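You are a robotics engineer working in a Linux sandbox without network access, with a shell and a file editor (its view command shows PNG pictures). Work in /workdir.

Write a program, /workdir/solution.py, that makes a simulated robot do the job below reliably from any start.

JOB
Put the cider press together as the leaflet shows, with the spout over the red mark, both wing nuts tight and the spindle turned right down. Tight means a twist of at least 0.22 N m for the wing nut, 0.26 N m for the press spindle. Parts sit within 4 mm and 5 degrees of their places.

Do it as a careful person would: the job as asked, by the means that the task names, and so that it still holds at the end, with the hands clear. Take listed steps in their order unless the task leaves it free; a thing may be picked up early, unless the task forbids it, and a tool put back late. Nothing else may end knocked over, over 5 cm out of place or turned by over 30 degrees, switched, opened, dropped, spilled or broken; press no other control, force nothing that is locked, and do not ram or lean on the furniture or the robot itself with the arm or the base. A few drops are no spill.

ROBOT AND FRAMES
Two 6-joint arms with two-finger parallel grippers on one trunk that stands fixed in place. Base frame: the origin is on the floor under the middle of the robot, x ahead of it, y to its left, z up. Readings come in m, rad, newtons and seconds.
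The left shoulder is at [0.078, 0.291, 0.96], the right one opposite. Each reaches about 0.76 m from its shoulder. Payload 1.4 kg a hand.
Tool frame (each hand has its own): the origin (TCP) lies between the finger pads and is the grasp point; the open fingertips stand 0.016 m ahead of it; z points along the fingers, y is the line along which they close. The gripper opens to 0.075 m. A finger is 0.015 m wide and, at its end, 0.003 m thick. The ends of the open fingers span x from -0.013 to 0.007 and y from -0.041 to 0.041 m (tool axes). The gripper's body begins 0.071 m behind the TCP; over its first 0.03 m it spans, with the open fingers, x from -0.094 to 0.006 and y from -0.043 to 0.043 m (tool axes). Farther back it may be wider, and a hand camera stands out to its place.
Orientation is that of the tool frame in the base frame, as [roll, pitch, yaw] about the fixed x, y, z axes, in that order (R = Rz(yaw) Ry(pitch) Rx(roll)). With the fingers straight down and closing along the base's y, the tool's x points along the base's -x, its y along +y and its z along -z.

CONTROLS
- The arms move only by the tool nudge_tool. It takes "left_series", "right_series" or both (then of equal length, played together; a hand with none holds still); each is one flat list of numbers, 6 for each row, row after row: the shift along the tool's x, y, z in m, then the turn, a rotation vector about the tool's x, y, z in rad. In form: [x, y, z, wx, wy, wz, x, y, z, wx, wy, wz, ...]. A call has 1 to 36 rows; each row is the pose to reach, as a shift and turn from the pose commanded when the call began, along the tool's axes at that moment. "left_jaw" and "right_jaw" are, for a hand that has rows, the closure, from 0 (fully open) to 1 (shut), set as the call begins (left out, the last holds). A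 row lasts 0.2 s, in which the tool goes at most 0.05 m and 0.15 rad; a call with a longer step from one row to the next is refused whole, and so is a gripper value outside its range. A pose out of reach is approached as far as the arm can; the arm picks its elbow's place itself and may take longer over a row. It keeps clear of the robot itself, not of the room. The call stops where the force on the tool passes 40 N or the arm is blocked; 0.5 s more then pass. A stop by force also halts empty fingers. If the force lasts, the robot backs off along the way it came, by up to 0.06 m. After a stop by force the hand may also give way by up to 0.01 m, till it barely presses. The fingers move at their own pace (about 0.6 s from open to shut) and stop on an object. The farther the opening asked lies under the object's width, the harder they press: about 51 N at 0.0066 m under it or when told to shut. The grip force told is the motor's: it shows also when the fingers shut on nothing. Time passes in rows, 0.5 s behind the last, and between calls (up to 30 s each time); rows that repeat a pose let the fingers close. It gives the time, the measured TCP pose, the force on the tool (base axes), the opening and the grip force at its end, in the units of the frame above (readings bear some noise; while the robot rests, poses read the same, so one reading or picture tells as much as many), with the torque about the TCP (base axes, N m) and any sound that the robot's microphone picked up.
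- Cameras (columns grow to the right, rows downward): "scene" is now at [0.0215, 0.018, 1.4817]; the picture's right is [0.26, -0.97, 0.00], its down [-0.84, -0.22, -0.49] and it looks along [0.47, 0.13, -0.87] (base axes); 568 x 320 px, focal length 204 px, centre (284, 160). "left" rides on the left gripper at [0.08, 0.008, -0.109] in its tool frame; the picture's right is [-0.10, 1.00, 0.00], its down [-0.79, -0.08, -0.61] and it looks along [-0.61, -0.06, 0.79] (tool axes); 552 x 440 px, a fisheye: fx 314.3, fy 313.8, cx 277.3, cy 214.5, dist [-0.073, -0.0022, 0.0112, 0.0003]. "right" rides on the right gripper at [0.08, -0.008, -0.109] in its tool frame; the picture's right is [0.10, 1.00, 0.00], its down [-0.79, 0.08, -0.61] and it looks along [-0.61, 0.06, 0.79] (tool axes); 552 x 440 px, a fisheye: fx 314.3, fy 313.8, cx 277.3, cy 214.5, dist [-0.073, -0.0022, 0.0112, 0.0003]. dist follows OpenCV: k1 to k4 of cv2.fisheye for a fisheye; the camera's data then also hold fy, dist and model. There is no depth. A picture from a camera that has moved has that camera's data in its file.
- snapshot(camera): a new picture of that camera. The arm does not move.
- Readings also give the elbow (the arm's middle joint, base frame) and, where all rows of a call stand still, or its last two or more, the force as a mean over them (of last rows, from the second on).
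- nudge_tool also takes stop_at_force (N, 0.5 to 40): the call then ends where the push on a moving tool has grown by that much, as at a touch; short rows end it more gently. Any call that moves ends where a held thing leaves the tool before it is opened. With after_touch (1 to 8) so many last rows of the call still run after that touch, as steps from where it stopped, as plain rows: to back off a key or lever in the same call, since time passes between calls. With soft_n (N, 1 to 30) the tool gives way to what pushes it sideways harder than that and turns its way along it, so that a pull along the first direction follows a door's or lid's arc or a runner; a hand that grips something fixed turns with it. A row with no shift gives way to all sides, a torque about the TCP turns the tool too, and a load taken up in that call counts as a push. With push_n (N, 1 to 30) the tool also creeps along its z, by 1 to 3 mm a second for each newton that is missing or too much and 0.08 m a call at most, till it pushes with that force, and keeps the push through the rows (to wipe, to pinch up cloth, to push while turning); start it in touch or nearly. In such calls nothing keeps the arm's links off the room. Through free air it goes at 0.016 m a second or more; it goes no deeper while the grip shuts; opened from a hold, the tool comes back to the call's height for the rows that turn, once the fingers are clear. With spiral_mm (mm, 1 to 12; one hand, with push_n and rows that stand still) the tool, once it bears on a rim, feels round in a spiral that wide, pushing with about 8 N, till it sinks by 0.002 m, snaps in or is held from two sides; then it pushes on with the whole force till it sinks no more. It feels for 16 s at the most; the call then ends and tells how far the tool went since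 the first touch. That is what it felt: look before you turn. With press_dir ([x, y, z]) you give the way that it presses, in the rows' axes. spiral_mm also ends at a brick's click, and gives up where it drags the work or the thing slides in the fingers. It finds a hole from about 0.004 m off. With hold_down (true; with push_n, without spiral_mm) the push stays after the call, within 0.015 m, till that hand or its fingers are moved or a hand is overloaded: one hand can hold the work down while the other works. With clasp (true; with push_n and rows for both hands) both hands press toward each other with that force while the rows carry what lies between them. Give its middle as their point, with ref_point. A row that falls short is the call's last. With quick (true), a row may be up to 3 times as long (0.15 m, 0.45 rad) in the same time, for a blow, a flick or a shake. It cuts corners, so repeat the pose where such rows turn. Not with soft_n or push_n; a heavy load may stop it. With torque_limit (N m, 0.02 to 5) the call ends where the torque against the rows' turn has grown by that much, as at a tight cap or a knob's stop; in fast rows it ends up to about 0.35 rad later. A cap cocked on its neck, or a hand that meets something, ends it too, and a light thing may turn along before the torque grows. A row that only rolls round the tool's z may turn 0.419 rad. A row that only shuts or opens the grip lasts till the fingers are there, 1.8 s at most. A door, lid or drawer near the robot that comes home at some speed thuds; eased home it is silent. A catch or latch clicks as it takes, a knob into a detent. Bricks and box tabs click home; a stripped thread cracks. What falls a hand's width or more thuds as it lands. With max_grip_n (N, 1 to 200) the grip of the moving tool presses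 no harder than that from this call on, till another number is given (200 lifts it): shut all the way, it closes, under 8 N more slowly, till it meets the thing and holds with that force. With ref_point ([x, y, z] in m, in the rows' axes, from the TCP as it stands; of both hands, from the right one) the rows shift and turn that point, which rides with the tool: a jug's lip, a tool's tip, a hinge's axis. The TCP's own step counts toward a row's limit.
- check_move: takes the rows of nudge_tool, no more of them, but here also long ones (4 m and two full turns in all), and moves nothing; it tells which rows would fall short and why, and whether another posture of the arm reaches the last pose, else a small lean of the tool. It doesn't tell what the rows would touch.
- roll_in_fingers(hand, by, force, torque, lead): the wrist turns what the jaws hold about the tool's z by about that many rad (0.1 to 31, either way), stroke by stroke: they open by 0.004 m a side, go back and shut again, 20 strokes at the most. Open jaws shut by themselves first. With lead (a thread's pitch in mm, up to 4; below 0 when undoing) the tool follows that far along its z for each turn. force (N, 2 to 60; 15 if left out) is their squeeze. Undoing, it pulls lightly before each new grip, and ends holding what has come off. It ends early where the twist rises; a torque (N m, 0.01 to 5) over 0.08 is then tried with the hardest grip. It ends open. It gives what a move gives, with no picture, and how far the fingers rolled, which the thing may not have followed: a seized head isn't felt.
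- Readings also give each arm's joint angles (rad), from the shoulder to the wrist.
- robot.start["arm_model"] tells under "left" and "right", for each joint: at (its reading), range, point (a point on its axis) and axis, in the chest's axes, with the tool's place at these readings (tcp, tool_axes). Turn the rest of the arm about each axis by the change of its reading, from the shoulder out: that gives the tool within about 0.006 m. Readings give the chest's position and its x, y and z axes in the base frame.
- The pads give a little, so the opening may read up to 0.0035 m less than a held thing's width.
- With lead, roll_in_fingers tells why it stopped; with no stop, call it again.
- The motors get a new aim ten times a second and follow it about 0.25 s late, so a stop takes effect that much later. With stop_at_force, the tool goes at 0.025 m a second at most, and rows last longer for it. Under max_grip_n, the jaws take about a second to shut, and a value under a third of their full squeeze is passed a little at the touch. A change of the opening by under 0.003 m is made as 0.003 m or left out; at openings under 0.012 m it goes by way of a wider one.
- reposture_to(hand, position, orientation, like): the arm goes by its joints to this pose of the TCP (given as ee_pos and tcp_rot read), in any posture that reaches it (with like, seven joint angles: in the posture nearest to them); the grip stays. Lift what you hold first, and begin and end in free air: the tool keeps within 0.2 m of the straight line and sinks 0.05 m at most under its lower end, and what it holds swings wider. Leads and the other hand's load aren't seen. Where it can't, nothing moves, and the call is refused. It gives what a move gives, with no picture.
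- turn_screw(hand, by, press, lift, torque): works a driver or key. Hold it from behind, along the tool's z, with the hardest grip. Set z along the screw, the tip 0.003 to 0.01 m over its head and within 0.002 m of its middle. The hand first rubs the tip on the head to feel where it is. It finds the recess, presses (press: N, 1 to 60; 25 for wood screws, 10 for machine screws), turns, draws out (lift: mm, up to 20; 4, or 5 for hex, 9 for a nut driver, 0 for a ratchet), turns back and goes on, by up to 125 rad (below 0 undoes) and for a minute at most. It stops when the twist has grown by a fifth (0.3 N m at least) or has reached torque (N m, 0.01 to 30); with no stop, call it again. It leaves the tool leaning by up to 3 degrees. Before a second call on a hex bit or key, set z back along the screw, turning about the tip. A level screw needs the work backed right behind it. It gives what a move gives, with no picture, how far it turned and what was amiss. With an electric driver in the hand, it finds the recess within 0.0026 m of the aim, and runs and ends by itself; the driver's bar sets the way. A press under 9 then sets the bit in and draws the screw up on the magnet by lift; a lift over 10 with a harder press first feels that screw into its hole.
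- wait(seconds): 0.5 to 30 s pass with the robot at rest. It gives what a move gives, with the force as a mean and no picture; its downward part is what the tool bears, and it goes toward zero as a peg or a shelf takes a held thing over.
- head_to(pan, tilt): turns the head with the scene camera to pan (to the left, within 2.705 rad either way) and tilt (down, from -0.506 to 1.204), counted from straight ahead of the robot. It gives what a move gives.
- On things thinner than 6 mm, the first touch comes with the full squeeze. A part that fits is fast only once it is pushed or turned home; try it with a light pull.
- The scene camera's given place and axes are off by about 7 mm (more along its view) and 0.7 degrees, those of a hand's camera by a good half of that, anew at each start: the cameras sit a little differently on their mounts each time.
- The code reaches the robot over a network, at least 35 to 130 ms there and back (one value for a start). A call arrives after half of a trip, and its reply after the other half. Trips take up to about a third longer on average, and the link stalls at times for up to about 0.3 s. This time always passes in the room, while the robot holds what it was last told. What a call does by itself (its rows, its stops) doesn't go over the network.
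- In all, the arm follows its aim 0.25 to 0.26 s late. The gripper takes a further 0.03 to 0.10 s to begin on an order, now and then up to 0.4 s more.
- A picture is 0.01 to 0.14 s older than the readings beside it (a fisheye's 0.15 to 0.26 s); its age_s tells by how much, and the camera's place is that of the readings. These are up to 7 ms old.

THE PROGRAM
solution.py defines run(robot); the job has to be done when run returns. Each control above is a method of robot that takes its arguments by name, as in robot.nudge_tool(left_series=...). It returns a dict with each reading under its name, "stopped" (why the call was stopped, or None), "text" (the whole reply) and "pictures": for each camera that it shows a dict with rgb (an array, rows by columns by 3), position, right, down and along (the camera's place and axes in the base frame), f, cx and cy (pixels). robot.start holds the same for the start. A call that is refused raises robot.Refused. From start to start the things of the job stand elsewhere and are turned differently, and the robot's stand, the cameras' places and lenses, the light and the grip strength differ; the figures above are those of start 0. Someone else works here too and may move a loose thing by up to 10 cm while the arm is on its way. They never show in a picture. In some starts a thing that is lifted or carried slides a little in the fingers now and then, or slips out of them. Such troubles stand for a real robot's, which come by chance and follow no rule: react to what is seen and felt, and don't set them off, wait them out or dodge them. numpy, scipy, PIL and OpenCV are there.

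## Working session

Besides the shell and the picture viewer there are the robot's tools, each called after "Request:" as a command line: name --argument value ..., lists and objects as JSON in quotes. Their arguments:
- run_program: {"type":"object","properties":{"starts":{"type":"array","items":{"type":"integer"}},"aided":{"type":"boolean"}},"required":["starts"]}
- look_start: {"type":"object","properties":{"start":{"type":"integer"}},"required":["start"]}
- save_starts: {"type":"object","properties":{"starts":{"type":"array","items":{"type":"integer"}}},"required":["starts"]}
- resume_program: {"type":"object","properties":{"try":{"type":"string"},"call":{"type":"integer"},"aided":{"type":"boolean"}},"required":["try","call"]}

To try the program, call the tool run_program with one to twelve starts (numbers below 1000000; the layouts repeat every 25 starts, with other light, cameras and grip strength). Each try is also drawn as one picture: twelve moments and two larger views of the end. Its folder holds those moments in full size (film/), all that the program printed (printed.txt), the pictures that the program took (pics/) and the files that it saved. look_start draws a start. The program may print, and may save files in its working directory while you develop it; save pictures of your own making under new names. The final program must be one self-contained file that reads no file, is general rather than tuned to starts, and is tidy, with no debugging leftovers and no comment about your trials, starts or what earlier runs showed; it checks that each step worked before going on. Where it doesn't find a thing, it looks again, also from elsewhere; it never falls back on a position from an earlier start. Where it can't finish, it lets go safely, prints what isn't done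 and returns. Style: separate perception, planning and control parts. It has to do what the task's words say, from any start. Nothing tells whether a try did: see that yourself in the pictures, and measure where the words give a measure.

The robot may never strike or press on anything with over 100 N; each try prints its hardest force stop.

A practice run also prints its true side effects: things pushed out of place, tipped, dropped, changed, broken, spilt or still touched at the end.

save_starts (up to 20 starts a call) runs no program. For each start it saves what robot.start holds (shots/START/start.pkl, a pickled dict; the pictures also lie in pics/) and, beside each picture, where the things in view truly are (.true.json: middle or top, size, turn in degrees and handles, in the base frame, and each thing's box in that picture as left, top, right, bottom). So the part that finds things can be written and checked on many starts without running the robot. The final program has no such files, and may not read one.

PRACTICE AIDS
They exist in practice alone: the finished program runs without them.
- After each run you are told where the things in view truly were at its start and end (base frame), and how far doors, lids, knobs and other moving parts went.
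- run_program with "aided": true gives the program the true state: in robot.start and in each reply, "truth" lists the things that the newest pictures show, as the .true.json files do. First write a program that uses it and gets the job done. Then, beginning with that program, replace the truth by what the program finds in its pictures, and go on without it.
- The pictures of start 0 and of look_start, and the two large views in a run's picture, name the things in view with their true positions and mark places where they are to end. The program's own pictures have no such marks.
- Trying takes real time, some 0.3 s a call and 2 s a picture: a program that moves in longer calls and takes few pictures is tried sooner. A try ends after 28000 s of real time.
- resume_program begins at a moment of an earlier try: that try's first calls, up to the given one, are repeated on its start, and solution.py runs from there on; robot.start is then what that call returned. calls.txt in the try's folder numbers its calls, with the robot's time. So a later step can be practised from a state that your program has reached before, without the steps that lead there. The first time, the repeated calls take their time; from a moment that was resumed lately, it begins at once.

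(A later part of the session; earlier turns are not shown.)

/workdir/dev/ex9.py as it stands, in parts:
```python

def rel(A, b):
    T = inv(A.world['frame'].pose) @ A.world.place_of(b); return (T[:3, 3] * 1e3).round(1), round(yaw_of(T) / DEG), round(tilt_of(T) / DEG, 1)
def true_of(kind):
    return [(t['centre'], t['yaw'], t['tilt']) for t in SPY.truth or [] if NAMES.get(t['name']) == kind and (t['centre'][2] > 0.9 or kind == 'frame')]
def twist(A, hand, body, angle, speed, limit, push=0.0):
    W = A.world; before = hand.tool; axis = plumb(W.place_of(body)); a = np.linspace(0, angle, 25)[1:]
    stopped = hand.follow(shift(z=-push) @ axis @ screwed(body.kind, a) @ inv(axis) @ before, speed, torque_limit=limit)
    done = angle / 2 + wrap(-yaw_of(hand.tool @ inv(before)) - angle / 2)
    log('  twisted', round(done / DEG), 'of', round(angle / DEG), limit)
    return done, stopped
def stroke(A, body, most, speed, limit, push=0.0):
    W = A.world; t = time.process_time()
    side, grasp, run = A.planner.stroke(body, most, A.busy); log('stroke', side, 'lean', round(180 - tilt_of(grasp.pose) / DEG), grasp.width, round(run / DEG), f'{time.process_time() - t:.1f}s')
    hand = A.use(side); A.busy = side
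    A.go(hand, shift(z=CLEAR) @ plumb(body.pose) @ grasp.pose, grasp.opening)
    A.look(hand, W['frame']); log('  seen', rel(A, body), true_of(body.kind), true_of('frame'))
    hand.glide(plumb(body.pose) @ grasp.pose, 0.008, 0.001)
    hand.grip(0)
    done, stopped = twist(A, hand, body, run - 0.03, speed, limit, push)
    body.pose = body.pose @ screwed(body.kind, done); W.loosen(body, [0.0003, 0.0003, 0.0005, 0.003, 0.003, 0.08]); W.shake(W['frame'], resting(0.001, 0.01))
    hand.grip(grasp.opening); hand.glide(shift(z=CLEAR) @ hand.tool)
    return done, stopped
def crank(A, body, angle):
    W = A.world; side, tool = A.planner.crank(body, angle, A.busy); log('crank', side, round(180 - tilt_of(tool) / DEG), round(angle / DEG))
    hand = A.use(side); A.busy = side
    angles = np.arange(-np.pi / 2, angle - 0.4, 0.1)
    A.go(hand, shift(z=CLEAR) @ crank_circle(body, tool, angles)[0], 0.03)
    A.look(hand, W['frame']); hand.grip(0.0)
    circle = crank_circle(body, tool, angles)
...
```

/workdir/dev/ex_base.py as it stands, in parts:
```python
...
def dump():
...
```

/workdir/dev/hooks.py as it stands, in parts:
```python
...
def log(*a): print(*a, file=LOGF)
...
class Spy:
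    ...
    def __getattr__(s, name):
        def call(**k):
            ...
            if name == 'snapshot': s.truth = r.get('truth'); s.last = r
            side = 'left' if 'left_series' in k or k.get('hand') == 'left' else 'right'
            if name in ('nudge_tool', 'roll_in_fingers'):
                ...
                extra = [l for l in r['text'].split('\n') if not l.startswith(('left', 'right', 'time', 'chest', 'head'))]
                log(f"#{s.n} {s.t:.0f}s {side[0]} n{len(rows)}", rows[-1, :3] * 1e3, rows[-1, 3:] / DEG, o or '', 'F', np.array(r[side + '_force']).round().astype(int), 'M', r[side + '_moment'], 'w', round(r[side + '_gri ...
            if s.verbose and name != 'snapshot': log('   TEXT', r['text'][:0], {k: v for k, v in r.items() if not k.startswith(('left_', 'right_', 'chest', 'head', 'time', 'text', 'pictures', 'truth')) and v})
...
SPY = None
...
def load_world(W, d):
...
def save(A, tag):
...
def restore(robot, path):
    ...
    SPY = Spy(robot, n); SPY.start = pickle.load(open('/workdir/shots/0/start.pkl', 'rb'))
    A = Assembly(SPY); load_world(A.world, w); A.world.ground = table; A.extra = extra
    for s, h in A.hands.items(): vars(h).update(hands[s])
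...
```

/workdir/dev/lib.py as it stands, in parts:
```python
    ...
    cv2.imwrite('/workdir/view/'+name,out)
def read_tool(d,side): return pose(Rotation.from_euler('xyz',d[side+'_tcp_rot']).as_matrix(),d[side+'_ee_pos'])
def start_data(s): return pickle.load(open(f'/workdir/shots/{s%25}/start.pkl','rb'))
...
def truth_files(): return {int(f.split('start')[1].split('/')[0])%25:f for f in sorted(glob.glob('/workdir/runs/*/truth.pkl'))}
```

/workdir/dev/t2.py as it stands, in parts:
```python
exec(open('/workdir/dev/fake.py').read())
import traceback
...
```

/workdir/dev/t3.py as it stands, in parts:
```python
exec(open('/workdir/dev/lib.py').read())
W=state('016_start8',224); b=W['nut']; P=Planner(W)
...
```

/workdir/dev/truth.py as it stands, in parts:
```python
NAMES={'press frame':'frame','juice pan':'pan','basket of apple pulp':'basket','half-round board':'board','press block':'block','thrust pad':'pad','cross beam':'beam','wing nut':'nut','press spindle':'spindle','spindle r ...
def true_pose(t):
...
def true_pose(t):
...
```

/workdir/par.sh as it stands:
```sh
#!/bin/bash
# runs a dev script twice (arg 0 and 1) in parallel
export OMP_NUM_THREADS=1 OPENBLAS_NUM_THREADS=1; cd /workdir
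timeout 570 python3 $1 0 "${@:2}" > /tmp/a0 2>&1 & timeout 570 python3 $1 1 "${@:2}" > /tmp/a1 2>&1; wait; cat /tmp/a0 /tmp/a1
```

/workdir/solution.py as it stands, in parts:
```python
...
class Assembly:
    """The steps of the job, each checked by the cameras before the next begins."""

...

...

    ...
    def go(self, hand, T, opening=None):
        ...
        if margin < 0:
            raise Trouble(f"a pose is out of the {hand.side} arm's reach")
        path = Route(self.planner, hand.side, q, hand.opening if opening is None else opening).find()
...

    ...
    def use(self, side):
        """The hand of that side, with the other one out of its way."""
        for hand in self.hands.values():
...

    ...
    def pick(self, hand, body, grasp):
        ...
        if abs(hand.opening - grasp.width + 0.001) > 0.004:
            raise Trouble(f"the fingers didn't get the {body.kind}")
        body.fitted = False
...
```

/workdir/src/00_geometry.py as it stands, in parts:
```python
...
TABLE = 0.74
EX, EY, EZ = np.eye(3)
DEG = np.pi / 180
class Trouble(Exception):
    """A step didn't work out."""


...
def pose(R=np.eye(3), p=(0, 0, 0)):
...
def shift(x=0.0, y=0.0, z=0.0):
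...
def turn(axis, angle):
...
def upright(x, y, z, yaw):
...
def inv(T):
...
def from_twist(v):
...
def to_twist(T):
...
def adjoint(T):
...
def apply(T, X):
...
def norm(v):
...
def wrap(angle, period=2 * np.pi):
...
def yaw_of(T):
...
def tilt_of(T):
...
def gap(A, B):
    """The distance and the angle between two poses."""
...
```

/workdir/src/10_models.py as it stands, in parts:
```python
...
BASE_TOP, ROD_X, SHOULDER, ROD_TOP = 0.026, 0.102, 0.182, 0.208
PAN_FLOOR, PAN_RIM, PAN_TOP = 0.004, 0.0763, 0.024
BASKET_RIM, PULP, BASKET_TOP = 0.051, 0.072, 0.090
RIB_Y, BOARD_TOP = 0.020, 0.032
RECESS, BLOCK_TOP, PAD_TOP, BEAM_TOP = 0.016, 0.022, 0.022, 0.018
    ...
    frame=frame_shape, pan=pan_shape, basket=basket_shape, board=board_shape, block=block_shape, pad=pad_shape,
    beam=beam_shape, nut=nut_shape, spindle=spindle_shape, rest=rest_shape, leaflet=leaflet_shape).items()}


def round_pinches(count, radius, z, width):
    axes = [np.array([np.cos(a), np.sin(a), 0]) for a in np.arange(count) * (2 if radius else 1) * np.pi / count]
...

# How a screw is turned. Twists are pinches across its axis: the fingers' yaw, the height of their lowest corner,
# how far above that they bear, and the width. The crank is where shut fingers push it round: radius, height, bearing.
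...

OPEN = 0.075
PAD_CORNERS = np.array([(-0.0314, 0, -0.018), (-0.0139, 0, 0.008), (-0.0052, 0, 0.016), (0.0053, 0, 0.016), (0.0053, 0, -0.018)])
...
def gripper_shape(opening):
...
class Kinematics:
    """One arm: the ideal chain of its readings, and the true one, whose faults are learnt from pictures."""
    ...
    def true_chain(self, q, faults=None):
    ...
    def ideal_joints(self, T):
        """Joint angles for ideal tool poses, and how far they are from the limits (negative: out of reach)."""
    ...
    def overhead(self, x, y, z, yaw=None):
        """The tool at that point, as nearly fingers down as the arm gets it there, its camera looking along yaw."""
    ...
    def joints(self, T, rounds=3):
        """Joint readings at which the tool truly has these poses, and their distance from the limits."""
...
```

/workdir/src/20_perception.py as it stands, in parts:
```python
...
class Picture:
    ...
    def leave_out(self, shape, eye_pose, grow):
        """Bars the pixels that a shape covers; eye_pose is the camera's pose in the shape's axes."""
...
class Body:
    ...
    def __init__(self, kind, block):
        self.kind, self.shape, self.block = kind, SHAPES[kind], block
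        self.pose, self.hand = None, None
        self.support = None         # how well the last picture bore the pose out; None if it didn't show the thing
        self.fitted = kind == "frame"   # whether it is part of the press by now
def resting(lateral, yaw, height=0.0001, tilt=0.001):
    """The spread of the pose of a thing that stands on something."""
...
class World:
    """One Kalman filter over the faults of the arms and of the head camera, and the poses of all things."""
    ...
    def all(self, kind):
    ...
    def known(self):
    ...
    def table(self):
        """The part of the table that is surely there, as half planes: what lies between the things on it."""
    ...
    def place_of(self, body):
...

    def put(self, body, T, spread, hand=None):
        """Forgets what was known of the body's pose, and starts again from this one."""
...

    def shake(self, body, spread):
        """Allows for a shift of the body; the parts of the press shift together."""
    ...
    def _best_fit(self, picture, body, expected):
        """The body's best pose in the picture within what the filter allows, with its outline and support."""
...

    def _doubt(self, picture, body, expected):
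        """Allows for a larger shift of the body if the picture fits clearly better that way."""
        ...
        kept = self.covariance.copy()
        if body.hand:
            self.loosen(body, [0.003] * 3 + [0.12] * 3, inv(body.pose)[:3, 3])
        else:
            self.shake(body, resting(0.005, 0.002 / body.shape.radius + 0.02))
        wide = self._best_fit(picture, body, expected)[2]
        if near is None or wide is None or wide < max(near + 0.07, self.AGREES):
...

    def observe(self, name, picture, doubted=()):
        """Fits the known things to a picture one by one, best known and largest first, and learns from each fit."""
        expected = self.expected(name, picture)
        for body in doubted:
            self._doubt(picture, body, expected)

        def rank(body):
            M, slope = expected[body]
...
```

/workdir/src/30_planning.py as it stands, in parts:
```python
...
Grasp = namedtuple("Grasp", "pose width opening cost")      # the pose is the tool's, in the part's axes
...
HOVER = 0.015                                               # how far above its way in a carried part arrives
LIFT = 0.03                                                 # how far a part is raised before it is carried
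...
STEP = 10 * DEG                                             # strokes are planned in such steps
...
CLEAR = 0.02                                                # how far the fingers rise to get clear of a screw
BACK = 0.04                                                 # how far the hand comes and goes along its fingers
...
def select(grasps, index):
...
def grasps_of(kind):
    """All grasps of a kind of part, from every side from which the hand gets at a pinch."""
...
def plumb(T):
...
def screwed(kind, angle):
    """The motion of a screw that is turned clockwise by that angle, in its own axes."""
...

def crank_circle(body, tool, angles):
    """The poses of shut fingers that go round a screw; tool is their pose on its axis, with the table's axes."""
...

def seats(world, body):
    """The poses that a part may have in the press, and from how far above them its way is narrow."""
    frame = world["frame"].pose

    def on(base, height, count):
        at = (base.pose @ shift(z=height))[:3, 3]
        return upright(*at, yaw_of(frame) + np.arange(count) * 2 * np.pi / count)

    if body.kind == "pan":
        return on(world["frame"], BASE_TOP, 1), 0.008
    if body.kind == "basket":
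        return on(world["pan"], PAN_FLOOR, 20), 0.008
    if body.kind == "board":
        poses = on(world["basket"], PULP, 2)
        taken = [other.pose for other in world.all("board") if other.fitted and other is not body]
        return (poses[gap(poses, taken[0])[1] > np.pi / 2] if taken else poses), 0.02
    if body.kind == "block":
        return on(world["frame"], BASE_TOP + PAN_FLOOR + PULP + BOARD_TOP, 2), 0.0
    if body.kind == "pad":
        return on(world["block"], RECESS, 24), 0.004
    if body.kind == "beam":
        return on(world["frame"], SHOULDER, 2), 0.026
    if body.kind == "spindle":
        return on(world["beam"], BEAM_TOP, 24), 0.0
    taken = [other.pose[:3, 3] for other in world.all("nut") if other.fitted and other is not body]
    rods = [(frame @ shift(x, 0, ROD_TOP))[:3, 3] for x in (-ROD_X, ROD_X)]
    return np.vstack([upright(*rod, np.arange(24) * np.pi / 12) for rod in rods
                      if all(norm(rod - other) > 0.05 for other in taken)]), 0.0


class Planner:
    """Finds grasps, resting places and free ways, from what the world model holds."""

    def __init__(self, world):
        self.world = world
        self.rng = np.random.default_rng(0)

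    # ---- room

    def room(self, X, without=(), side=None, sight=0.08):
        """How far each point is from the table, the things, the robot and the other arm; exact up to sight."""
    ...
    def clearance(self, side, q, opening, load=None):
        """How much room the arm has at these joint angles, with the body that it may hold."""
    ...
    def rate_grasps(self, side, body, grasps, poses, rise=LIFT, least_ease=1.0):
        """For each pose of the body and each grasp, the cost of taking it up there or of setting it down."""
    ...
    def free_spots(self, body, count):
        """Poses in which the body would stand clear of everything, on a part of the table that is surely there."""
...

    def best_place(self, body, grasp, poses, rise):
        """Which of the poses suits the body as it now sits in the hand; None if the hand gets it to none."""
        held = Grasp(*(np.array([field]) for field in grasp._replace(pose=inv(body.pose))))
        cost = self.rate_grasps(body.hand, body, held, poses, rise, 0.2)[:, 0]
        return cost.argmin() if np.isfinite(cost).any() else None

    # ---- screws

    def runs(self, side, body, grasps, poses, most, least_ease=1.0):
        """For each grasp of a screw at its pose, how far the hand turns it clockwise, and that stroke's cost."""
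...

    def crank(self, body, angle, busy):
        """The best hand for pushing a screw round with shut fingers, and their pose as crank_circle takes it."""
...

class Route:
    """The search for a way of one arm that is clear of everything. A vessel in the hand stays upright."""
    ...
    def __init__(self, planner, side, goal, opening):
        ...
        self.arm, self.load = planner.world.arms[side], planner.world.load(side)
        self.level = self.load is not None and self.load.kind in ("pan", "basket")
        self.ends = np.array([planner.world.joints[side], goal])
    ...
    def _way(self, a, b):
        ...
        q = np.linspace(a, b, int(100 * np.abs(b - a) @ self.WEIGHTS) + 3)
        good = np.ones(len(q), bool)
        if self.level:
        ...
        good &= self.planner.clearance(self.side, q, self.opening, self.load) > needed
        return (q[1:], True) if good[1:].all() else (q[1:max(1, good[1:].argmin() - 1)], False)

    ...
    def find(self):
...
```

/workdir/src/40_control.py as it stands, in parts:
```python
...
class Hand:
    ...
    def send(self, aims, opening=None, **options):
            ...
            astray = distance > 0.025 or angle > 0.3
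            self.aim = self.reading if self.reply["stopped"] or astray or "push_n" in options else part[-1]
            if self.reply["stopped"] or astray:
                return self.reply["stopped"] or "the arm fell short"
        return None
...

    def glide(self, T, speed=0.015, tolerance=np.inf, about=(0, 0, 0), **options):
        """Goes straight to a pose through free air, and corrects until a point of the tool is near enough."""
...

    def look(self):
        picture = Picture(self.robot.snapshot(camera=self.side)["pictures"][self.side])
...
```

View /workdir/view/a.png

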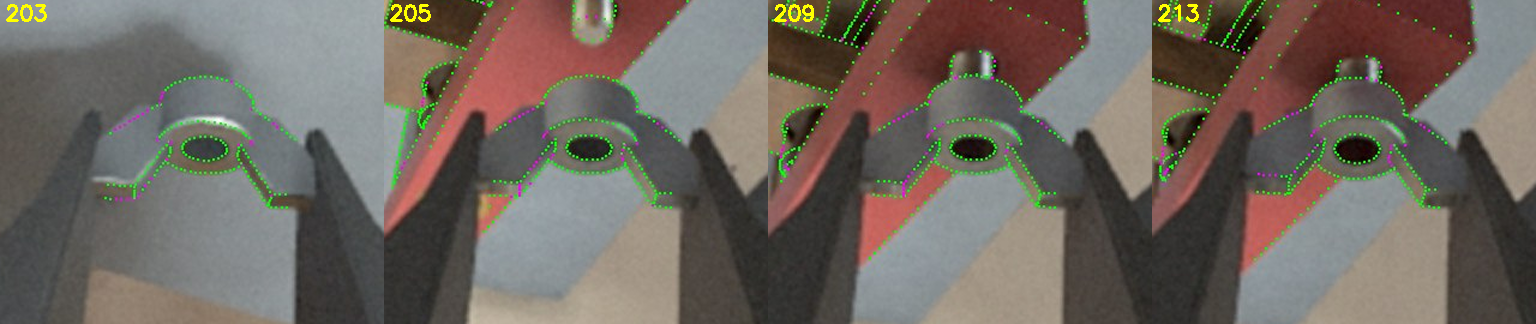

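```bash
cd /workdir
python3 - <<'EOF'
p='src/10_models.py'; s=open(p).read()
a=s.index("# How a screw is turned."); b=s.index("OPEN = 0.075")
s=s[:a]+'''# How a screw is turned: the pitch, the height over the table at which it is home, and the pinches across its axis,
# each with the fingers' yaw, the height of their lowest corner, how far above that they bear, and the width.
Thread = namedtuple("Thread", "pitch home twists")
THREADS = dict(
    nut=Thread(0.00125, SHOULDER + BEAM_TOP, [(np.pi / 2, 0.009, 0.0065, 0.04)]
               + [(yaw, 0.0035, 0.0045, 0.018) for yaw in np.arange(-2, 3) * 0.17]),
    spindle=Thread(0.004, 0.172, [(yaw, 0.071, 0.006, 0.026) for yaw in np.arange(-3, 4) * 0.17]))

'''+s[b:]
open(p,'w').write(s)

p='src/20_perception.py'; s=open(p).read()
s=s.replace('''        self.pose, self.hand = None, None
''','''        self.pose, self.hand, self.width = None, None, None     # the width is the one between the fingers
''')
a=s.index("    def put(self"); b=s.index("    def shake(self")
s=s[:a]+'''    def put(self, body, T, spread, base=None):
        """Forgets what was known of the body's pose and starts again from this one, which may hang on another body's."""
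        body.pose, body.hand = T, None
        self.covariance[body.block] = self.covariance[:, body.block] = 0
        if base:
            A = adjoint(inv(T) @ base.pose)
            self.covariance[body.block] = A @ self.covariance[base.block]
            self.covariance[:, body.block] = self.covariance[:, base.block] @ A.T
        self.loosen(body, spread)

    def loosen(self, body, spread, axes=np.eye(4)):
        A = adjoint(axes)
        self.covariance[body.block, body.block] += A @ np.diag(np.square(spread)) @ A.T

    def take(self, body, side, grasp):
        """The fingers have shut on the body, and so have centred and squared it between them."""
        miss = to_twist(inv(self.tool(side)) @ body.pose @ grasp.pose) * [1, 0, 1, 0, 1, 0]
        self.put(body, from_twist(miss) @ inv(grasp.pose), [0.0003] * 3 + [0.008] * 3)
        body.hand, body.width, body.fitted = side, grasp.width, False
        self.slide(body, 0.001, 0.03)

    def slide(self, body, distance, angle):
        """Allows for a held body's sliding along the pads. A thin wall can also cock between them."""
        cocking = angle if body.kind in VESSELS else 0.1 * angle
        self.loosen(body, [distance, 0.1 * distance, distance, cocking, angle, cocking], inv(body.pose) @ shift(z=0.008))

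'''+s[b:]
a=s.index("        if body.hand:\n            self.loosen(body, [0.003]"); b=s.index("        wide = self._best_fit")
s=s[:a]+'''        if body.hand:
            self.slide(body, 0.004, 0.12)
        else:
            self.shake(body, resting(0.005, 0.002 / body.shape.radius + 0.02))
'''+s[b:]
s=s.replace('''    def observe(self, name, picture, doubted=()):''','''    def choose(self, name, picture, body, poses, spread, base=None):
        """Starts the body anew from whichever of the poses the picture bears out best; the first has the benefit of doubt."""
        supports = []
        for T in poses:
            self.put(body, T, spread, base)
            supports.append((self._best_fit(picture, body, self.expected(name, picture))[2] or 0) + 0.04 * (not supports))
        self.put(body, poses[np.argmax(supports)], spread, base)

    def observe(self, name, picture, doubted=()):''')
open(p,'w').write(s)

p='src/10_models.py'; s=open(p).read()
s=s.replace('''def round_pinches(''','''VESSELS = ("pan", "basket")


def round_pinches(''').replace("items()}\n\n\nVESSELS","items()}\nVESSELS")
open(p,'w').write(s)

p='src/30_planning.py'; s=open(p).read()
a=s.index("def crank_circle("); b=s.index("class Planner:")
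s=s[:a]+'''def seats(world, body):
    """The poses that a part may have in the press, and from how far above them its way is narrow."""
    frame = world["frame"].pose

    def on(base, height, count):
        return upright(*base[:2, 3], TABLE + height, yaw_of(frame) + np.arange(count) * 2 * np.pi / count)

    twins = [other.pose for other in world.all(body.kind) if other.fitted and other is not body]
    floor = BASE_TOP + PAN_FLOOR
    if body.kind == "pan":
        return on(frame, BASE_TOP, 1), 0.008
    if body.kind == "basket":
        return on(frame, floor, 20), 0.008
    if body.kind == "board":
        poses = on(world["basket"].pose, floor + PULP, 2) @ shift(y=0.0005)
        return (poses[gap(poses, twins[0])[1] > np.pi / 2] if twins else poses), BASKET_TOP - PULP
    if body.kind == "block":
        return on(frame, floor + PULP + BOARD_TOP, 2), 0.0
    if body.kind == "pad":
        return on(world["block"].pose, floor + PULP + BOARD_TOP + RECESS, 24), BLOCK_TOP - RECESS
    if body.kind == "beam":
        return on(frame, SHOULDER, 2), ROD_TOP - SHOULDER
    if body.kind == "spindle":
        return on(world["beam"].pose, SHOULDER + BEAM_TOP - 0.001, 24), 0.001
    rods = [frame @ shift(x) for x in (-ROD_X, ROD_X)]
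    return np.vstack([on(rod, ROD_TOP - 0.001, 24) for rod in rods
                      if all(norm((rod - twin)[:2, 3]) > 0.05 for twin in twins)]), 0.001


def nearest_seat(world, body):
    """The seat that the body is nearest to; one that may have any yaw has the body's."""
    poses = seats(world, body)[0]
    distance, angle = gap(poses, body.pose)
    seat = poses[(distance + 0.01 * angle).argmin()]
    return upright(*seat[:3, 3], yaw_of(body.pose)) if len(poses) > 2 else seat


def held_as(body, grasp, count=1):
    """The grasp as the body now sits in the hand, as a list."""
    return Grasp(*(np.array([field] * count) for field in grasp._replace(pose=inv(body.pose))))


'''+s[b:]
a=s.index("    def best_place("); b=s.index("    # ---- screws")
s=s[:a]+'''    def best_place(self, body, grasp, poses, rise):
        """Which of the poses suits the body as it now sits in the hand; None if the hand gets it to none."""
        cost = self.rate_grasps(body.hand, body, held_as(body, grasp), poses, rise, 0.2)[:, 0]
        cost += 0.3 * gap(poses, self.world.place_of(body))[1]
        if body.kind in THREADS:
            cost -= 0.3 * self.runs(body.hand, body, held_as(body, grasp, len(poses)), poses, np.pi / 2)[0]
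        return cost.argmin() if np.isfinite(cost).any() else None

'''+s[b:]
a=s.index("    def crank(self"); b=s.index("class Route:")
s=s[:a].rstrip()+"\n\n\n"+s[b:]
s=s.replace('''        self.level = self.load is not None and self.load.kind in ("pan", "basket")''','''        self.level = self.load is not None and self.load.kind in VESSELS''')
a=s.index("        good = np.ones(len(q), bool)"); b=s.index("        return (q[1:], True)")
s=s[:a]+'''        tools = self.arm.true_chain(q)[-1]
        distance, angle = gap(tools[:, None], self.end_tools)
        needed = np.minimum((self.end_room - 0.002 + 0.12 * (distance + 0.1 * angle)).min(1), 0.016)
        good = self.planner.clearance(self.side, q, self.opening, self.load) > needed
        if self.level:
            good &= tilt_of(tools @ self.load.pose) < tilt_of(self.end_tools @ self.load.pose).max() + 0.2
'''+s[b:]
open(p,'w').write(s)

p='src/00_geometry.py'; s=open(p).read()
s=s.replace('''    """A step didn't work out."""
''','''    """A step didn't work out. The things named with it are no longer where they were thought to be."""

    def __init__(self, what, *lost):
        super().__init__(what)
        self.lost = lost
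''')
open(p,'w').write(s)

p='src/40_control.py'; s=open(p).read()
s=s.replace('''            if self.reply["stopped"] or astray:
''','''            self.aim = self.reading if self.reply["stopped"] or astray else part[-1]
            load = self.world.load(self.side)
            if load and ("left the tool" in (self.reply["stopped"] or "") or self.opening < load.width - 0.008):
                self.world.put(load, self.world.place_of(load), np.zeros(6))
                raise Trouble(f"the {load.kind} slipped out of the fingers", load)
            if self.reply["stopped"] or astray:
''').replace('''            self.aim = self.reading if self.reply["stopped"] or astray or "push_n" in options else part[-1]
''','')
a=s.index("    def glide("); b=s.index("    def look(")
s=s[:a]+'''    def glide(self, T, speed=0.015, tolerance=np.inf, about=(0, 0, 0)):
        """Goes straight to a pose through free air, and corrects until a point of the tool is near enough."""
        for _ in range(3):
            stopped = self.slide(T, speed)
            miss = norm(apply(self.tool, about) - apply(T, about))
            if stopped or miss > tolerance + 0.005:
                raise Trouble(f"the {self.side} hand met something")
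            self.trim()
            if miss < tolerance:
                break

    def grip(self, opening):
        self.send([self.aim], opening)

    def back_off(self, *ways):
        """Goes by the first of these shifts that is within reach, or by as much of it as is."""
        for share, way in itertools.product((1, 0.6, 0.3), ways):
            T = pose(p=share * way) @ self.tool
            if self.arm.joints(T)[1] > 0.01:
                self.slide(T, 0.012)
                return self.trim()

'''+s[b:]
open(p,'w').write(s)
EOF
cat > src/50_job.py <<'EOF'


# ======================================================================== the job

class Assembly:
    """The steps of the job, each checked by the cameras before the next begins."""

    SNUG, TIGHT = 0.17, 0.4         # the twists, in N m, at which quick and slow strokes end

    def __init__(self, robot):
        self.robot, self.world = robot, World()
        self.hands = {side: Hand(robot, self.world, side) for side in self.world.arms}
        self.planner = Planner(self.world)
        self.busy, self.grasp = None, None

    # ---- getting about and looking

    def go(self, hand, T, opening=None):
        q, margin = hand.arm.joints(T)
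        if margin < 0:
            raise Trouble(f"a pose is out of the {hand.side} arm's reach")
        path = Route(self.planner, hand.side, q, hand.opening if opening is None else opening).find()
        hand.travel(path, 0.025 if self.world.load(hand.side) else 0.04, opening)

    def park(self, hand):
        T = hand.arm.overhead(0.22, 0.5 * hand.arm.sign, 1.06)
        if gap(hand.tool, T)[0] > 0.05:
            self.go(hand, T, OPEN)

    def use(self, side):
        """The hand of that side, with the other one out of its way."""
        for hand in self.hands.values():
            if hand.side != side:
                self.park(hand)
        self.busy = side
        return self.hands[side]

    def picture(self, hand):
        picture = hand.look()
        picture.leave_out(gripper_shape(hand.opening), self.world.mounts[hand.side], 0.0015)
        return picture

    def look(self, hand, *expected, picture=None):
        """Learns from a picture, and makes sure that the things are about where they are expected."""
        self.world.observe(hand.side, picture or self.picture(hand), expected)
        for body in expected:
            if body.support is not None and body.support < World.AGREES:
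                raise Trouble(f"the {body.kind} isn't where it should be", body)

    # ---- taking and placing

    def pick(self, hand, body, grasp, rise):
        self.go(hand, body.pose @ grasp.pose @ shift(z=-BACK), grasp.opening)
        self.world.shake(body, resting(0.001, 0.02))
        self.look(hand, body)
        hand.glide(body.pose @ grasp.pose @ shift(z=-BACK / 2))
        hand.glide(body.pose @ grasp.pose, 0.008, 0.002)
        self.look(hand, body)
        if gap(hand.tool, body.pose @ grasp.pose)[0] > 0.0015:
            hand.glide(body.pose @ grasp.pose, tolerance=0.0015)
        self.pinch(hand, body, grasp)
        self.world.take(body, hand.side, grasp)
        hand.glide(shift(z=rise) @ hand.tool, 0.008)
        self.look(hand, body)

    def pinch(self, hand, body, grasp):
        self.grasp = grasp
        hand.grip(0)
        if abs(hand.opening - grasp.width + 0.001) > 0.0035:
            raise Trouble(f"the fingers didn't get the {body.kind}", body)

    def bring(self, hand, body, goal, tolerance):
        hand.glide(goal @ inv(body.pose), 0.005, tolerance, body.pose[:3, 3])

    def line_up(self, hand, body, goal, entry, aside):
        """Holds the body just above the way into its goal, until a picture shows that it is lined up."""
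        for _ in range(3):
            self.bring(hand, body, pose(p=aside + (entry + 0.003) * EZ) @ goal(), 0.001)
            self.look(hand, body)
            if norm((self.world.place_of(body) - goal())[:2, 3] - aside[:2]) < 0.0009:
                break

    def enters(self, hand, body, goal, entry, aside):
        """Lowers the body a little into its way in, and tells whether it went."""
        start = pose(p=aside + max(entry - 0.006, 0) * EZ) @ goal()
        hand.slide(start @ inv(body.pose), 0.003)
        self.world.slide(body, 0.0005, 0.02)
        self.look(hand, body)
        ends = apply(self.world.place_of(body), body.shape.bulk) - apply(start, body.shape.bulk)
        return ends[:, 2].max() < 0.0035

    def seat(self, hand, body):
        """Brings the held body into the press. Tells whether the hand can reach its seat as it holds it."""
        frame = self.world["frame"]
        for attempt in range(4):
            poses, entry = seats(self.world, body)
            index = self.planner.best_place(body, self.grasp, poses, entry + HOVER)
            if index is None:
                return False

            def goal():
                return seats(self.world, body)[0][index]

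            self.go(hand, shift(z=entry + HOVER) @ goal() @ inv(body.pose))
            self.world.slide(body, 0.0005, 0.015)
            self.look(hand, body, frame)
            aside = 0.0008 * bool(attempt) * apply(turn(EZ, 2.1 * attempt), EX)
            self.line_up(hand, body, goal, entry, aside)
            if entry < 0.004 or self.enters(hand, body, goal, entry, aside):
                break
            hand.glide(shift(z=HOVER) @ hand.tool, 0.005)
            self.world.shake(frame, resting(0.001, 0.01))
            self.look(hand, body, frame)
        else:
            return False
        if body.kind in ("pan", "basket", "board"):
            self.bring(hand, body, shift(z=0.002) @ goal(), 0.001)
        hand.slide(shift(z=-0.0025 if body.kind in THREADS else -0.0015) @ goal() @ inv(body.pose), 0.005)
        if body.kind in THREADS:
            run = self.planner.runs(hand.side, body, held_as(body, self.grasp), plumb(self.world.place_of(body)), np.pi)[0][0]
            if run > STEP:
                self.twist(hand, body, run, 0.025, self.SNUG, 0.002)
        self.let_go(hand, body, goal()[2, 3], frame)
        return True

    def set_aside(self, hand, body, spot=None):
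        """Stands the held body on the table, at the given spot if the hand gets it there."""
        if spot is None or self.planner.best_place(body, self.grasp, spot[None], LIFT) is None:
            spots = self.planner.free_spots(body, 300)
            index = self.planner.best_place(body, self.grasp, spots, LIFT)
            if index is None:
                raise Trouble(f"no place to put the {body.kind} down")
            spot = spots[index]
        self.go(hand, shift(z=LIFT) @ spot @ inv(body.pose))
        self.look(hand, body)
        hand.glide(shift(z=0.004) @ spot @ inv(body.pose), 0.008)
        hand.slide(shift(z=-0.0015) @ spot @ inv(body.pose), 0.005)
        self.let_go(hand, body, spot[2, 3])

    def let_go(self, hand, body, height, base=None):
        """Opens the fingers, draws them back, and looks whether the body stands as it should or lies askew."""
        left = self.world.place_of(body)
        self.world.put(body, left, np.zeros(6))
        hand.grip(self.grasp.opening)
        hand.back_off(-BACK * hand.tool[:3, 2])
        self.world.shake(self.world["frame"], resting(0.0007, 0.007))
        self.world.put(body, upright(*left[:2, 3], height, yaw_of(left)), resting(0.0015, 0.03, 0.0005, 0.005), base)
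        picture = self.picture(hand)
        self.world.doubt(hand.side, picture, body, [0.003, 0.003, 0.003, 0.1, 0.1, 0.05])
        body.fitted = base is not None
        self.look(hand, body, *([base] if base else []), picture=picture)

    def sits(self, body):
        """Whether the body was seen in its seat."""
        if not body.fitted or body.support is None:
            return False
        miss = to_twist(inv(nearest_seat(self.world, body)) @ body.pose)
        return norm(miss[:2]) < 0.0028 and miss[2] < 0.002 and norm(miss[3:5]) < 0.06 and abs(miss[5]) < 0.06

    def carry(self, body):
        """One move of the body: into the press if it can be had so, or else to a spot from which it can."""
        goals, entry = seats(self.world, body)
        move = self.planner.transfer(body, goals, entry + HOVER)
        if move is None:
            raise Trouble(f"no hand gets at the {body.kind}")
        hand = self.use(move.side)
        self.pick(hand, body, move.grasp, entry + HOVER if body.fitted else LIFT)
        if not (move.final and self.seat(hand, body)):
            self.set_aside(hand, body, None if move.final else move.goal)

    # ---- screws

    def twist(self, hand, body, angle, speed, limit, push=0.0):
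        """Turns the pinched screw clockwise. Returns by how much, and whether the twist reached the limit."""
        axis, before = plumb(self.world.place_of(body)), hand.tool
        share = np.linspace(0, 1, 25)[1:]
        way = shift(z=-push * np.minimum(8 * share, 1)) @ axis @ screwed(body.kind, share * angle) @ inv(axis) @ before
        stopped = hand.follow(way, speed, torque_limit=limit)
        return angle / 2 + wrap(-yaw_of(hand.tool @ inv(before)) - angle / 2), "torque grew" in (stopped or "")

    def see_screw(self, hand, body):
        """Looks at a screw on its thread; if it isn't turned as expected, tries all the ways it could be."""
        frame, picture = self.world["frame"], self.picture(hand)
        self.world.observe(hand.side, picture, [frame])
        if body.support is not None and body.support < World.AGREES + 0.1:
            seat = nearest_seat(self.world, body)
            heights = np.arange(seat[2, 3], TABLE + THREADS[body.kind].home - 0.002, -0.004)
            poses = [body.pose] + [upright(*seat[:2, 3], z, yaw) for z in heights for yaw in np.arange(10) * np.pi / 10]
            self.world.choose(hand.side, picture, body, poses, resting(0.0005, 0.12, 0.0015, 0.005), frame)
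            self.look(hand, body, picture=picture)

    def stroke(self, body, most, speed, limit, push):
        """Pinches the screw, turns it as far as the arm or the limit lets, and lets go."""
        side, grasp, run = self.planner.stroke(body, most, self.busy)
        hand = self.use(side)
        self.go(hand, shift(z=CLEAR) @ plumb(body.pose) @ grasp.pose, grasp.opening)
        self.see_screw(hand, body)
        hand.glide(plumb(body.pose) @ grasp.pose, 0.008, 0.0012)
        self.pinch(hand, body, grasp)
        turned, firm = self.twist(hand, body, run - 0.03, speed, limit, push)
        held = abs(hand.opening - grasp.width + 0.001) < 0.0035
        hand.grip(grasp.opening)
        hand.back_off(CLEAR * EZ)
        after = plumb(body.pose) @ screwed(body.kind, turned)
        after[:2, 3] = nearest_seat(self.world, body)[:2, 3]
        self.world.put(body, after, resting(0.0004, 0.06 if held else 0.3, 0.0008, 0.004), self.world["frame"])
        self.world.shake(self.world["frame"], resting(0.0007, 0.007))
        return turned, firm and held

    def screw_down(self, body):
        """Turns the screw till it is home and holds against the full twist."""
        thread, total, snug = THREADS[body.kind], 0.0, False
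        most = 2 * np.pi * (4 + (body.pose[2, 3] - TABLE - thread.home) / thread.pitch)
        for _ in range(80):
            if snug:
                turned, firm = self.stroke(body, 0.9, 0.008, self.TIGHT, 0.0)
            else:
                turned, firm = self.stroke(body, 3.4, 0.035, self.SNUG, 0.0025 if total < 7 else 0.0005)
            total += turned
            if snug and firm and body.pose[2, 3] - TABLE < thread.home + 0.003:
                return
            snug = firm
            if total > most:
                break
        raise Trouble(f"the {body.kind} doesn't get tight")

    # ---- the whole

    def recover(self, trouble):
        """Frees the hands, and finds what was lost."""
        for hand in self.hands.values():
            if hand.side == self.busy and not self.world.load(hand.side):
                hand.grip(self.grasp.opening)
                hand.back_off(-BACK * hand.tool[:3, 2], LIFT * EZ)
        for hand in self.hands.values():
            if self.world.load(hand.side):
                self.set_aside(hand, self.world.load(hand.side))

    def fit(self, body):
        for _ in range(8):
            try:
                if not self.sits(body):
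                    self.carry(body)
                if self.sits(body):
                    return self.screw_down(body) if body.kind in THREADS else None
            except Trouble as trouble:
                print(f"Trying again: {trouble}.")
                self.recover(trouble)
        raise Trouble(f"the {body.kind} didn't get into its place")
EOF
python3 - <<'EOF'
p='/workdir/src/20_perception.py'; s=open(p).read()
a=s.index("    def _doubt("); b=s.index("    def choose(")
s=s[:a]+'''    def doubt(self, name, picture, body, spread=None):
        """Allows for a larger shift of the body, or for one of this spread, if the picture fits clearly better so."""
        expected, kept = self.expected(name, picture), self.covariance.copy()
        near = self._best_fit(picture, body, expected)[2]
        if spread is not None:
            self.loosen(body, spread, pose(p=body.shape.middle))
        elif body.hand:
            self.slide(body, 0.004, 0.12)
        else:
            self.shake(body, resting(0.005, 0.002 / body.shape.radius + 0.02))
        wide = self._best_fit(picture, body, expected)[2]
        if near is None or wide is None or wide < max(near + 0.07, self.AGREES):
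            self.covariance = kept

'''+s[b:]
s=s.replace('''        expected = self.expected(name, picture)
        for body in doubted:
            self._doubt(picture, body, expected)
''','''        for body in doubted:
            self.doubt(name, picture, body)
        expected = self.expected(name, picture)
''')
open(p,'w').write(s)
p='/workdir/dev/hooks.py'; s=open(p).read()
s=s.replace("A = Assembly(SPY); load_world(A.world, w);","A = Assembly(SPY); load_world(A.world, w); A.grasp = select(grasps_of('nut'), 0);")
s+='''def rel(A, b):
    T = inv(A.world['frame'].pose) @ A.world.place_of(b); return f"{(T[:3, 3] * 1e3).round(1)} yaw {yaw_of(T) / DEG:.0f} tilt {tilt_of(T) / DEG:.1f}"
def true_rel(A, b):
    tr = [true_pose(t) for t in SPY.truth or [] if t['name'] in NAMES]; F = [T for n, T in tr if n == 'frame'] or [A.world['frame'].pose]
    mine = [T for n, T in tr if n == b.kind]
    if not mine or b.pose is None: return ''
    T = inv(F[0]) @ min(mine, key=lambda T: gap(T, A.world.place_of(b))[0]); return f"TRUE {(T[:3, 3] * 1e3).round().astype(int)} yaw {yaw_of(T) / DEG:.0f} tilt {tilt_of(T) / DEG:.0f}"
def traced(cls, name, show):
    f = getattr(cls, name)
    def g(s, *a, **k):
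        t = time.process_time()
        try: r = f(s, *a, **k)
        except Trouble as e: log(f'!! {name}: {e}'); raise
        text = show(s, r, *a)
        if text: log(f'> {name}', text, f'({time.process_time() - t:.0f}s)' if cls is not Assembly and time.process_time() - t > 1.5 else '')
        return r
    setattr(cls, name, g)
def gtext(side, g, T=np.eye(4)): return f'{side[0]} w{g.width * 1e3:.0f} lean {180 - tilt_of(T @ g.pose) / DEG:.0f}'
traced(Planner, 'transfer', lambda s, r, b, *a: b.kind + ' ' + (gtext(r.side, r.grasp, b.pose) + f' final {r.final}' if r else 'NONE'))
traced(Planner, 'stroke', lambda s, r, b, *a: gtext(r[0], r[1]) + f' run {r[2] / DEG:.0f}')
traced(Route, 'find', lambda s, r: '')
traced(Assembly, 'line_up', lambda s, r, h, b, *a: rel(s, b))
traced(Assembly, 'enters', lambda s, r, h, b, *a: f'{r} ' + rel(s, b))
traced(Assembly, 'let_go', lambda s, r, h, b, *a: f'{b.kind} ' + rel(s, b) + ' ' + true_rel(s, b))
traced(Assembly, 'see_screw', lambda s, r, h, b, *a: rel(s, b) + ' ' + true_rel(s, b))
traced(Assembly, 'twist', lambda s, r, h, b, *a: f'{r[0] / DEG:.0f} of {a[0] / DEG:.0f} limit {a[2]} firm {r[1]}')
traced(Assembly, 'fit', lambda s, r, b: (save(s, f'fit{s.world.bodies.index(b)}'), f'{b.kind} done at {SPY.t:.0f}s')[1])
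'''
s=s.replace(", extra or '')",", [e[:80] for e in extra if not e.startswith('stopped')] or '')")
open(p,'w').write(s)
EOF
cat > dev/ex11.py <<'EOF'

def run(robot):
    A = restore(robot, '/workdir/runs/012_start8/state/6beam.pkl'); W = A.world
    try:
        for b in W.all('nut') + [W['spindle']]: A.fit(b)
        for h in A.hands.values(): A.park(h)
    except Exception:
        log(traceback.format_exc()); print(traceback.format_exc()[-200:])
EOF
cat > dev/fake.py <<'EOF'
"""kinematic stand-in: perfect perception, no physics"""
exec(open('/workdir/dev/lib.py').read())
class Fake:
    Refused=RuntimeError
    def __init__(s):
        s.start=start_data(0); s.T={k:read_tool(s.start,k) for k in ('left','right')}; s.w={'left':OPEN,'right':OPEN}; s.t=0; s.n=0; s.looks=0; s.width=0
    def reply(s):
        r=dict(stopped=None,time=s.t,text='')
        for k,T in s.T.items(): r.update({k+'_ee_pos':T[:3,3],k+'_tcp_rot':Rotation.from_matrix(T[:3,:3]).as_euler('xyz'),k+'_force':[0,0,0],k+'_moment':[0,0,0],k+'_gripper_width':s.w[k]})
        return r
    def nudge_tool(s,**k):
        side='left' if 'left_series' in k else 'right'; rows=np.array(k[side+'_series']).reshape(-1,6); assert len(rows)<=36
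        P=s.T[side]@from_twist(np.vstack([np.zeros(6),rows])); d,a=gap(P[:-1],P[1:]); assert d.max()<0.05 and a.max()<0.15,(d.max(),a.max())
        m=Kinematics(side).ideal_joints(P)[1].min(); assert m>-0.001,m
        s.T[side]=P[-1]; s.t+=0.2*len(rows)+0.6; s.n+=1
        if side+'_jaw' in k: s.w[side]=max(OPEN*(1-k[side+'_jaw']),s.width if k[side+'_jaw']==1 else 0)
        return s.reply()
def fake_assembly(f):
    r=Fake(); A=Assembly(r); W=A.world
    for t in pickle.load(open(f,'rb')):
        n,T=true_pose(t); b=[b for b in W.all(n) if b.pose is None][0]; W.put(b,T,resting(0.001,0.01))
    W.table()
    for side,h in A.hands.items():
        r.T[side]=h.arm.overhead(0.22,0.5*h.arm.sign,1.06); h._read(r.reply()); h.aim=h.reading; W.mounts[side]=h.nominal_mount
    def observe(*d):
        r.looks+=1
        for b in W.known(): b.support=0.8
    W.observe=observe; W.doubt=lambda *a:0; A.picture=lambda h:1
    pinch,pick,twist=A.pinch,A.pick,A.twist; A.log=[]; A.strokes=0
    def p(hand,body,grasp): r.width=grasp.width; return pinch(hand,body,grasp)
    def q(hand,body,grasp,*a): A.log.append(hand.side[0]+f'{180-tilt_of(body.pose@grasp.pose)/DEG:.0f}'); return pick(hand,body,grasp,*a)
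    def t(hand,body,*a): A.strokes+=1; return twist(hand,body,*a)[0], W.place_of(body)[2,3]-TABLE<THREADS[body.kind].home+0.0005
    A.pinch,A.pick,A.twist=p,q,t
    return A
EOF
cat > dev/p3.py <<'EOF'
exec(open('/workdir/dev/fake.py').read())
import traceback,builtins
F=truth_files(); args=sys.argv[2:]; screws='s' in args; only=[a for a in args if a.isalpha() and a!='s']
for k in ([int(a) for a in args if a.isdigit()] or sorted(F))[int(sys.argv[1])::2]:
    A=fake_assembly(F[k]); W=A.world; t=time.time(); out=[]
    def print(*a):
        if A.log[-1:]!=[m:='!'+a[0][14:30]]: A.log.append(m)
    if not screws: A.screw_down=lambda b:0
    for b in [W['pan'],W['basket']]+W.all('board')+[W['block'],W['pad'],W['beam']]+W.all('nut')+[W['spindle']]:
        A.log.clear(); t1=time.time(); A.strokes=0
        try:
            if only and b.kind not in only: raise Trouble('skip')
            A.fit(b)
        except Exception as e:
            if not isinstance(e,Trouble): traceback.print_exc(limit=-3)
            A.log.append('X'); W.put(b,seats(W,b)[0][0],resting(0.001,0.01)); b.fitted=True
            for h in A.hands.values(): A.robot.T[h.side]=h.arm.overhead(0.22,0.5*h.arm.sign,1.06); h._read(A.robot.reply()); h.aim=h.reading
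        if not only or b.kind in only: out.append(b.kind[:3]+' '+''.join(A.log)+(f'+{A.strokes}' if A.strokes>1 else '')+(f'({time.time()-t1:.0f}s)' if time.time()-t1>8 else ''))
    builtins.print(k,'|'.join(out),f'{time.time()-t:.0f}s sim {A.robot.t:.0f}s',flush=True)
EOF
sed -i 's/if hand.side == self.busy and not self.world.load(hand.side):/if hand.side == self.busy and self.grasp and not self.world.load(hand.side):/' src/50_job.py
./par.sh dev/p3.py s 8 12 0 15
```

```text
8 pan l22(20s)|bas l8|boa l30|boa r38|blo l8|pad l30|bea l8|nut r22+14(10s)|nut l45+14(12s)|spi l39+25(22s) 80s sim 1102s
0 pan l8(9s)|bas l15|boa l22|boa r15|blo r15|pad r15|bea l0|nut r15+14(11s)|nut r30!no free way for X+10(49s)|spi l22+23(19s) 107s sim 1023s
12 pan l8(21s)|bas l22|boa l8|boa l0|blo r0l15(10s)|pad l22|bea l22|nut r30+24(20s)|nut r8l15!no free way for X+11(60s)|spi r28+26(21s) 154s sim 1162s
15 pan l8!no free way for l8(56s)|bas l23|boa l8|boa l23|blo r8l8|pad l38|bea l22|nut r38+24(23s)|nut l45!no free way for +18(45s)|spi !no hand gets at X(13s) 161s sim 810s
```

```bash
cd /workdir && cat > dev/r1.py <<'EOF'
exec(open('/workdir/dev/fake.py').read())
import copy
F=truth_files(); cases=[]; find=Route.find
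def dumpw(W): return dict(faults={s: a.faults for s, a in W.arms.items()}, mounts=W.mounts, joints=dict(W.joints), openings=W.openings, head=W.head_fault, cov=0, bodies=[{k: copy.copy(v) for k, v in vars(b).items() if k != 'shape'} for b in W.bodies])
def f(s):
    way,whole=s._way(*s.ends)
    if not whole: cases.append((k,dumpw(s.planner.world),s.side,s.ends[1],s.opening))
    return np.linspace(*s.ends,40)[1:]
Route.find=f; print=lambda *a:0
for k in sorted(F)[int(sys.argv[1])::2]:
    A=fake_assembly(F[k]); W=A.world
    def sd(b): A.stroke(b,3.4,.03,.1,0); A.stroke(b,3.4,.03,.1,0)
    A.screw_down=sd
    for b in [W['pan'],W['basket']]+W.all('board')+[W['block'],W['pad'],W['beam']]+W.all('nut')+[W['spindle']]:
        try: A.carry(b); (b.fitted or A.carry(b)); b.kind in THREADS and sd(b)
        except Exception as e:
            W.put(b,seats(W,b)[0][0],resting(0.001,0.01)); b.fitted=True
            for h in A.hands.values(): A.robot.T[h.side]=h.arm.overhead(0.22,0.5*h.arm.sign,1.06); h._read(A.robot.reply()); h.aim=h.reading
pickle.dump(cases,open(f'/workdir/dev/routes{sys.argv[1]}.pkl','wb')); sys.stdout.write(f'{len(cases)}\n')
EOF
./par.sh dev/r1.py
cat > dev/r2.py <<'EOF'
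exec(open('/workdir/dev/lib.py').read())
cases=pickle.load(open(f'/workdir/dev/routes{sys.argv[1]}.pkl','rb')); T=[]; L=[]; fails=0
for i,(k,w,side,q,op) in list(enumerate(cases))[::int(sys.argv[2])]:
    W=load_world(World(),w); P=Planner(W); t=time.process_time(); R=Route(P,side,q,op)
    try: path=R.find(); L.append(len(path)); ok=1
    except Trouble: ok=0; fails+=1
    T.append(time.process_time()-t)
    if not ok or T[-1]>6: print(i,k,side,R.load and R.load.kind,'OK' if ok else 'FAIL',f'{T[-1]:.0f}s',R.end_room*1e3,R.end_tools[:,:3,3].round(2).tolist(),(R.ends[1]-R.ends[0]).round(1))
print(len(T),'fails',fails,'time mean',np.mean(T).round(2),'len',np.mean(L).round())
EOF
./par.sh dev/r2.py 5
```

```text
238
225
95 8 left pan OK 17s [30.    17.568] [[0.37, 0.5, 0.79], [0.3, 0.2, 0.81]] [ 0.8 -0.5  0.6 -0.3 -0.7 -2.7]
185 14 left None FAIL 4s [10.948 13.781] [[0.43, 0.16, 0.99], [0.43, 0.16, 0.99]] [ 0.   0.  -0.1  0.   0.5  2.8]
190 16 left pan OK 17s [30.    17.568] [[0.4, 0.53, 0.79], [0.38, 0.21, 0.81]] [ 0.9 -0.2  0.3  0.2  0.3  1.6]
48 fails 1 time mean 1.97 len 158.0
40 3 left None FAIL 4s [18.67  13.781] [[0.4, 0.13, 1.0], [0.39, 0.12, 0.99]] [ 0.   0.1 -0.1 -0.1  0.3  1.6]
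50 5 left pan OK 13s [30.     3.922] [[0.33, 0.36, 0.79], [0.46, 0.05, 0.81]] [ 1.2  0.6 -1.1  0.5  1.3  3.5]
45 fails 1 time mean 1.77 len 152.0
```

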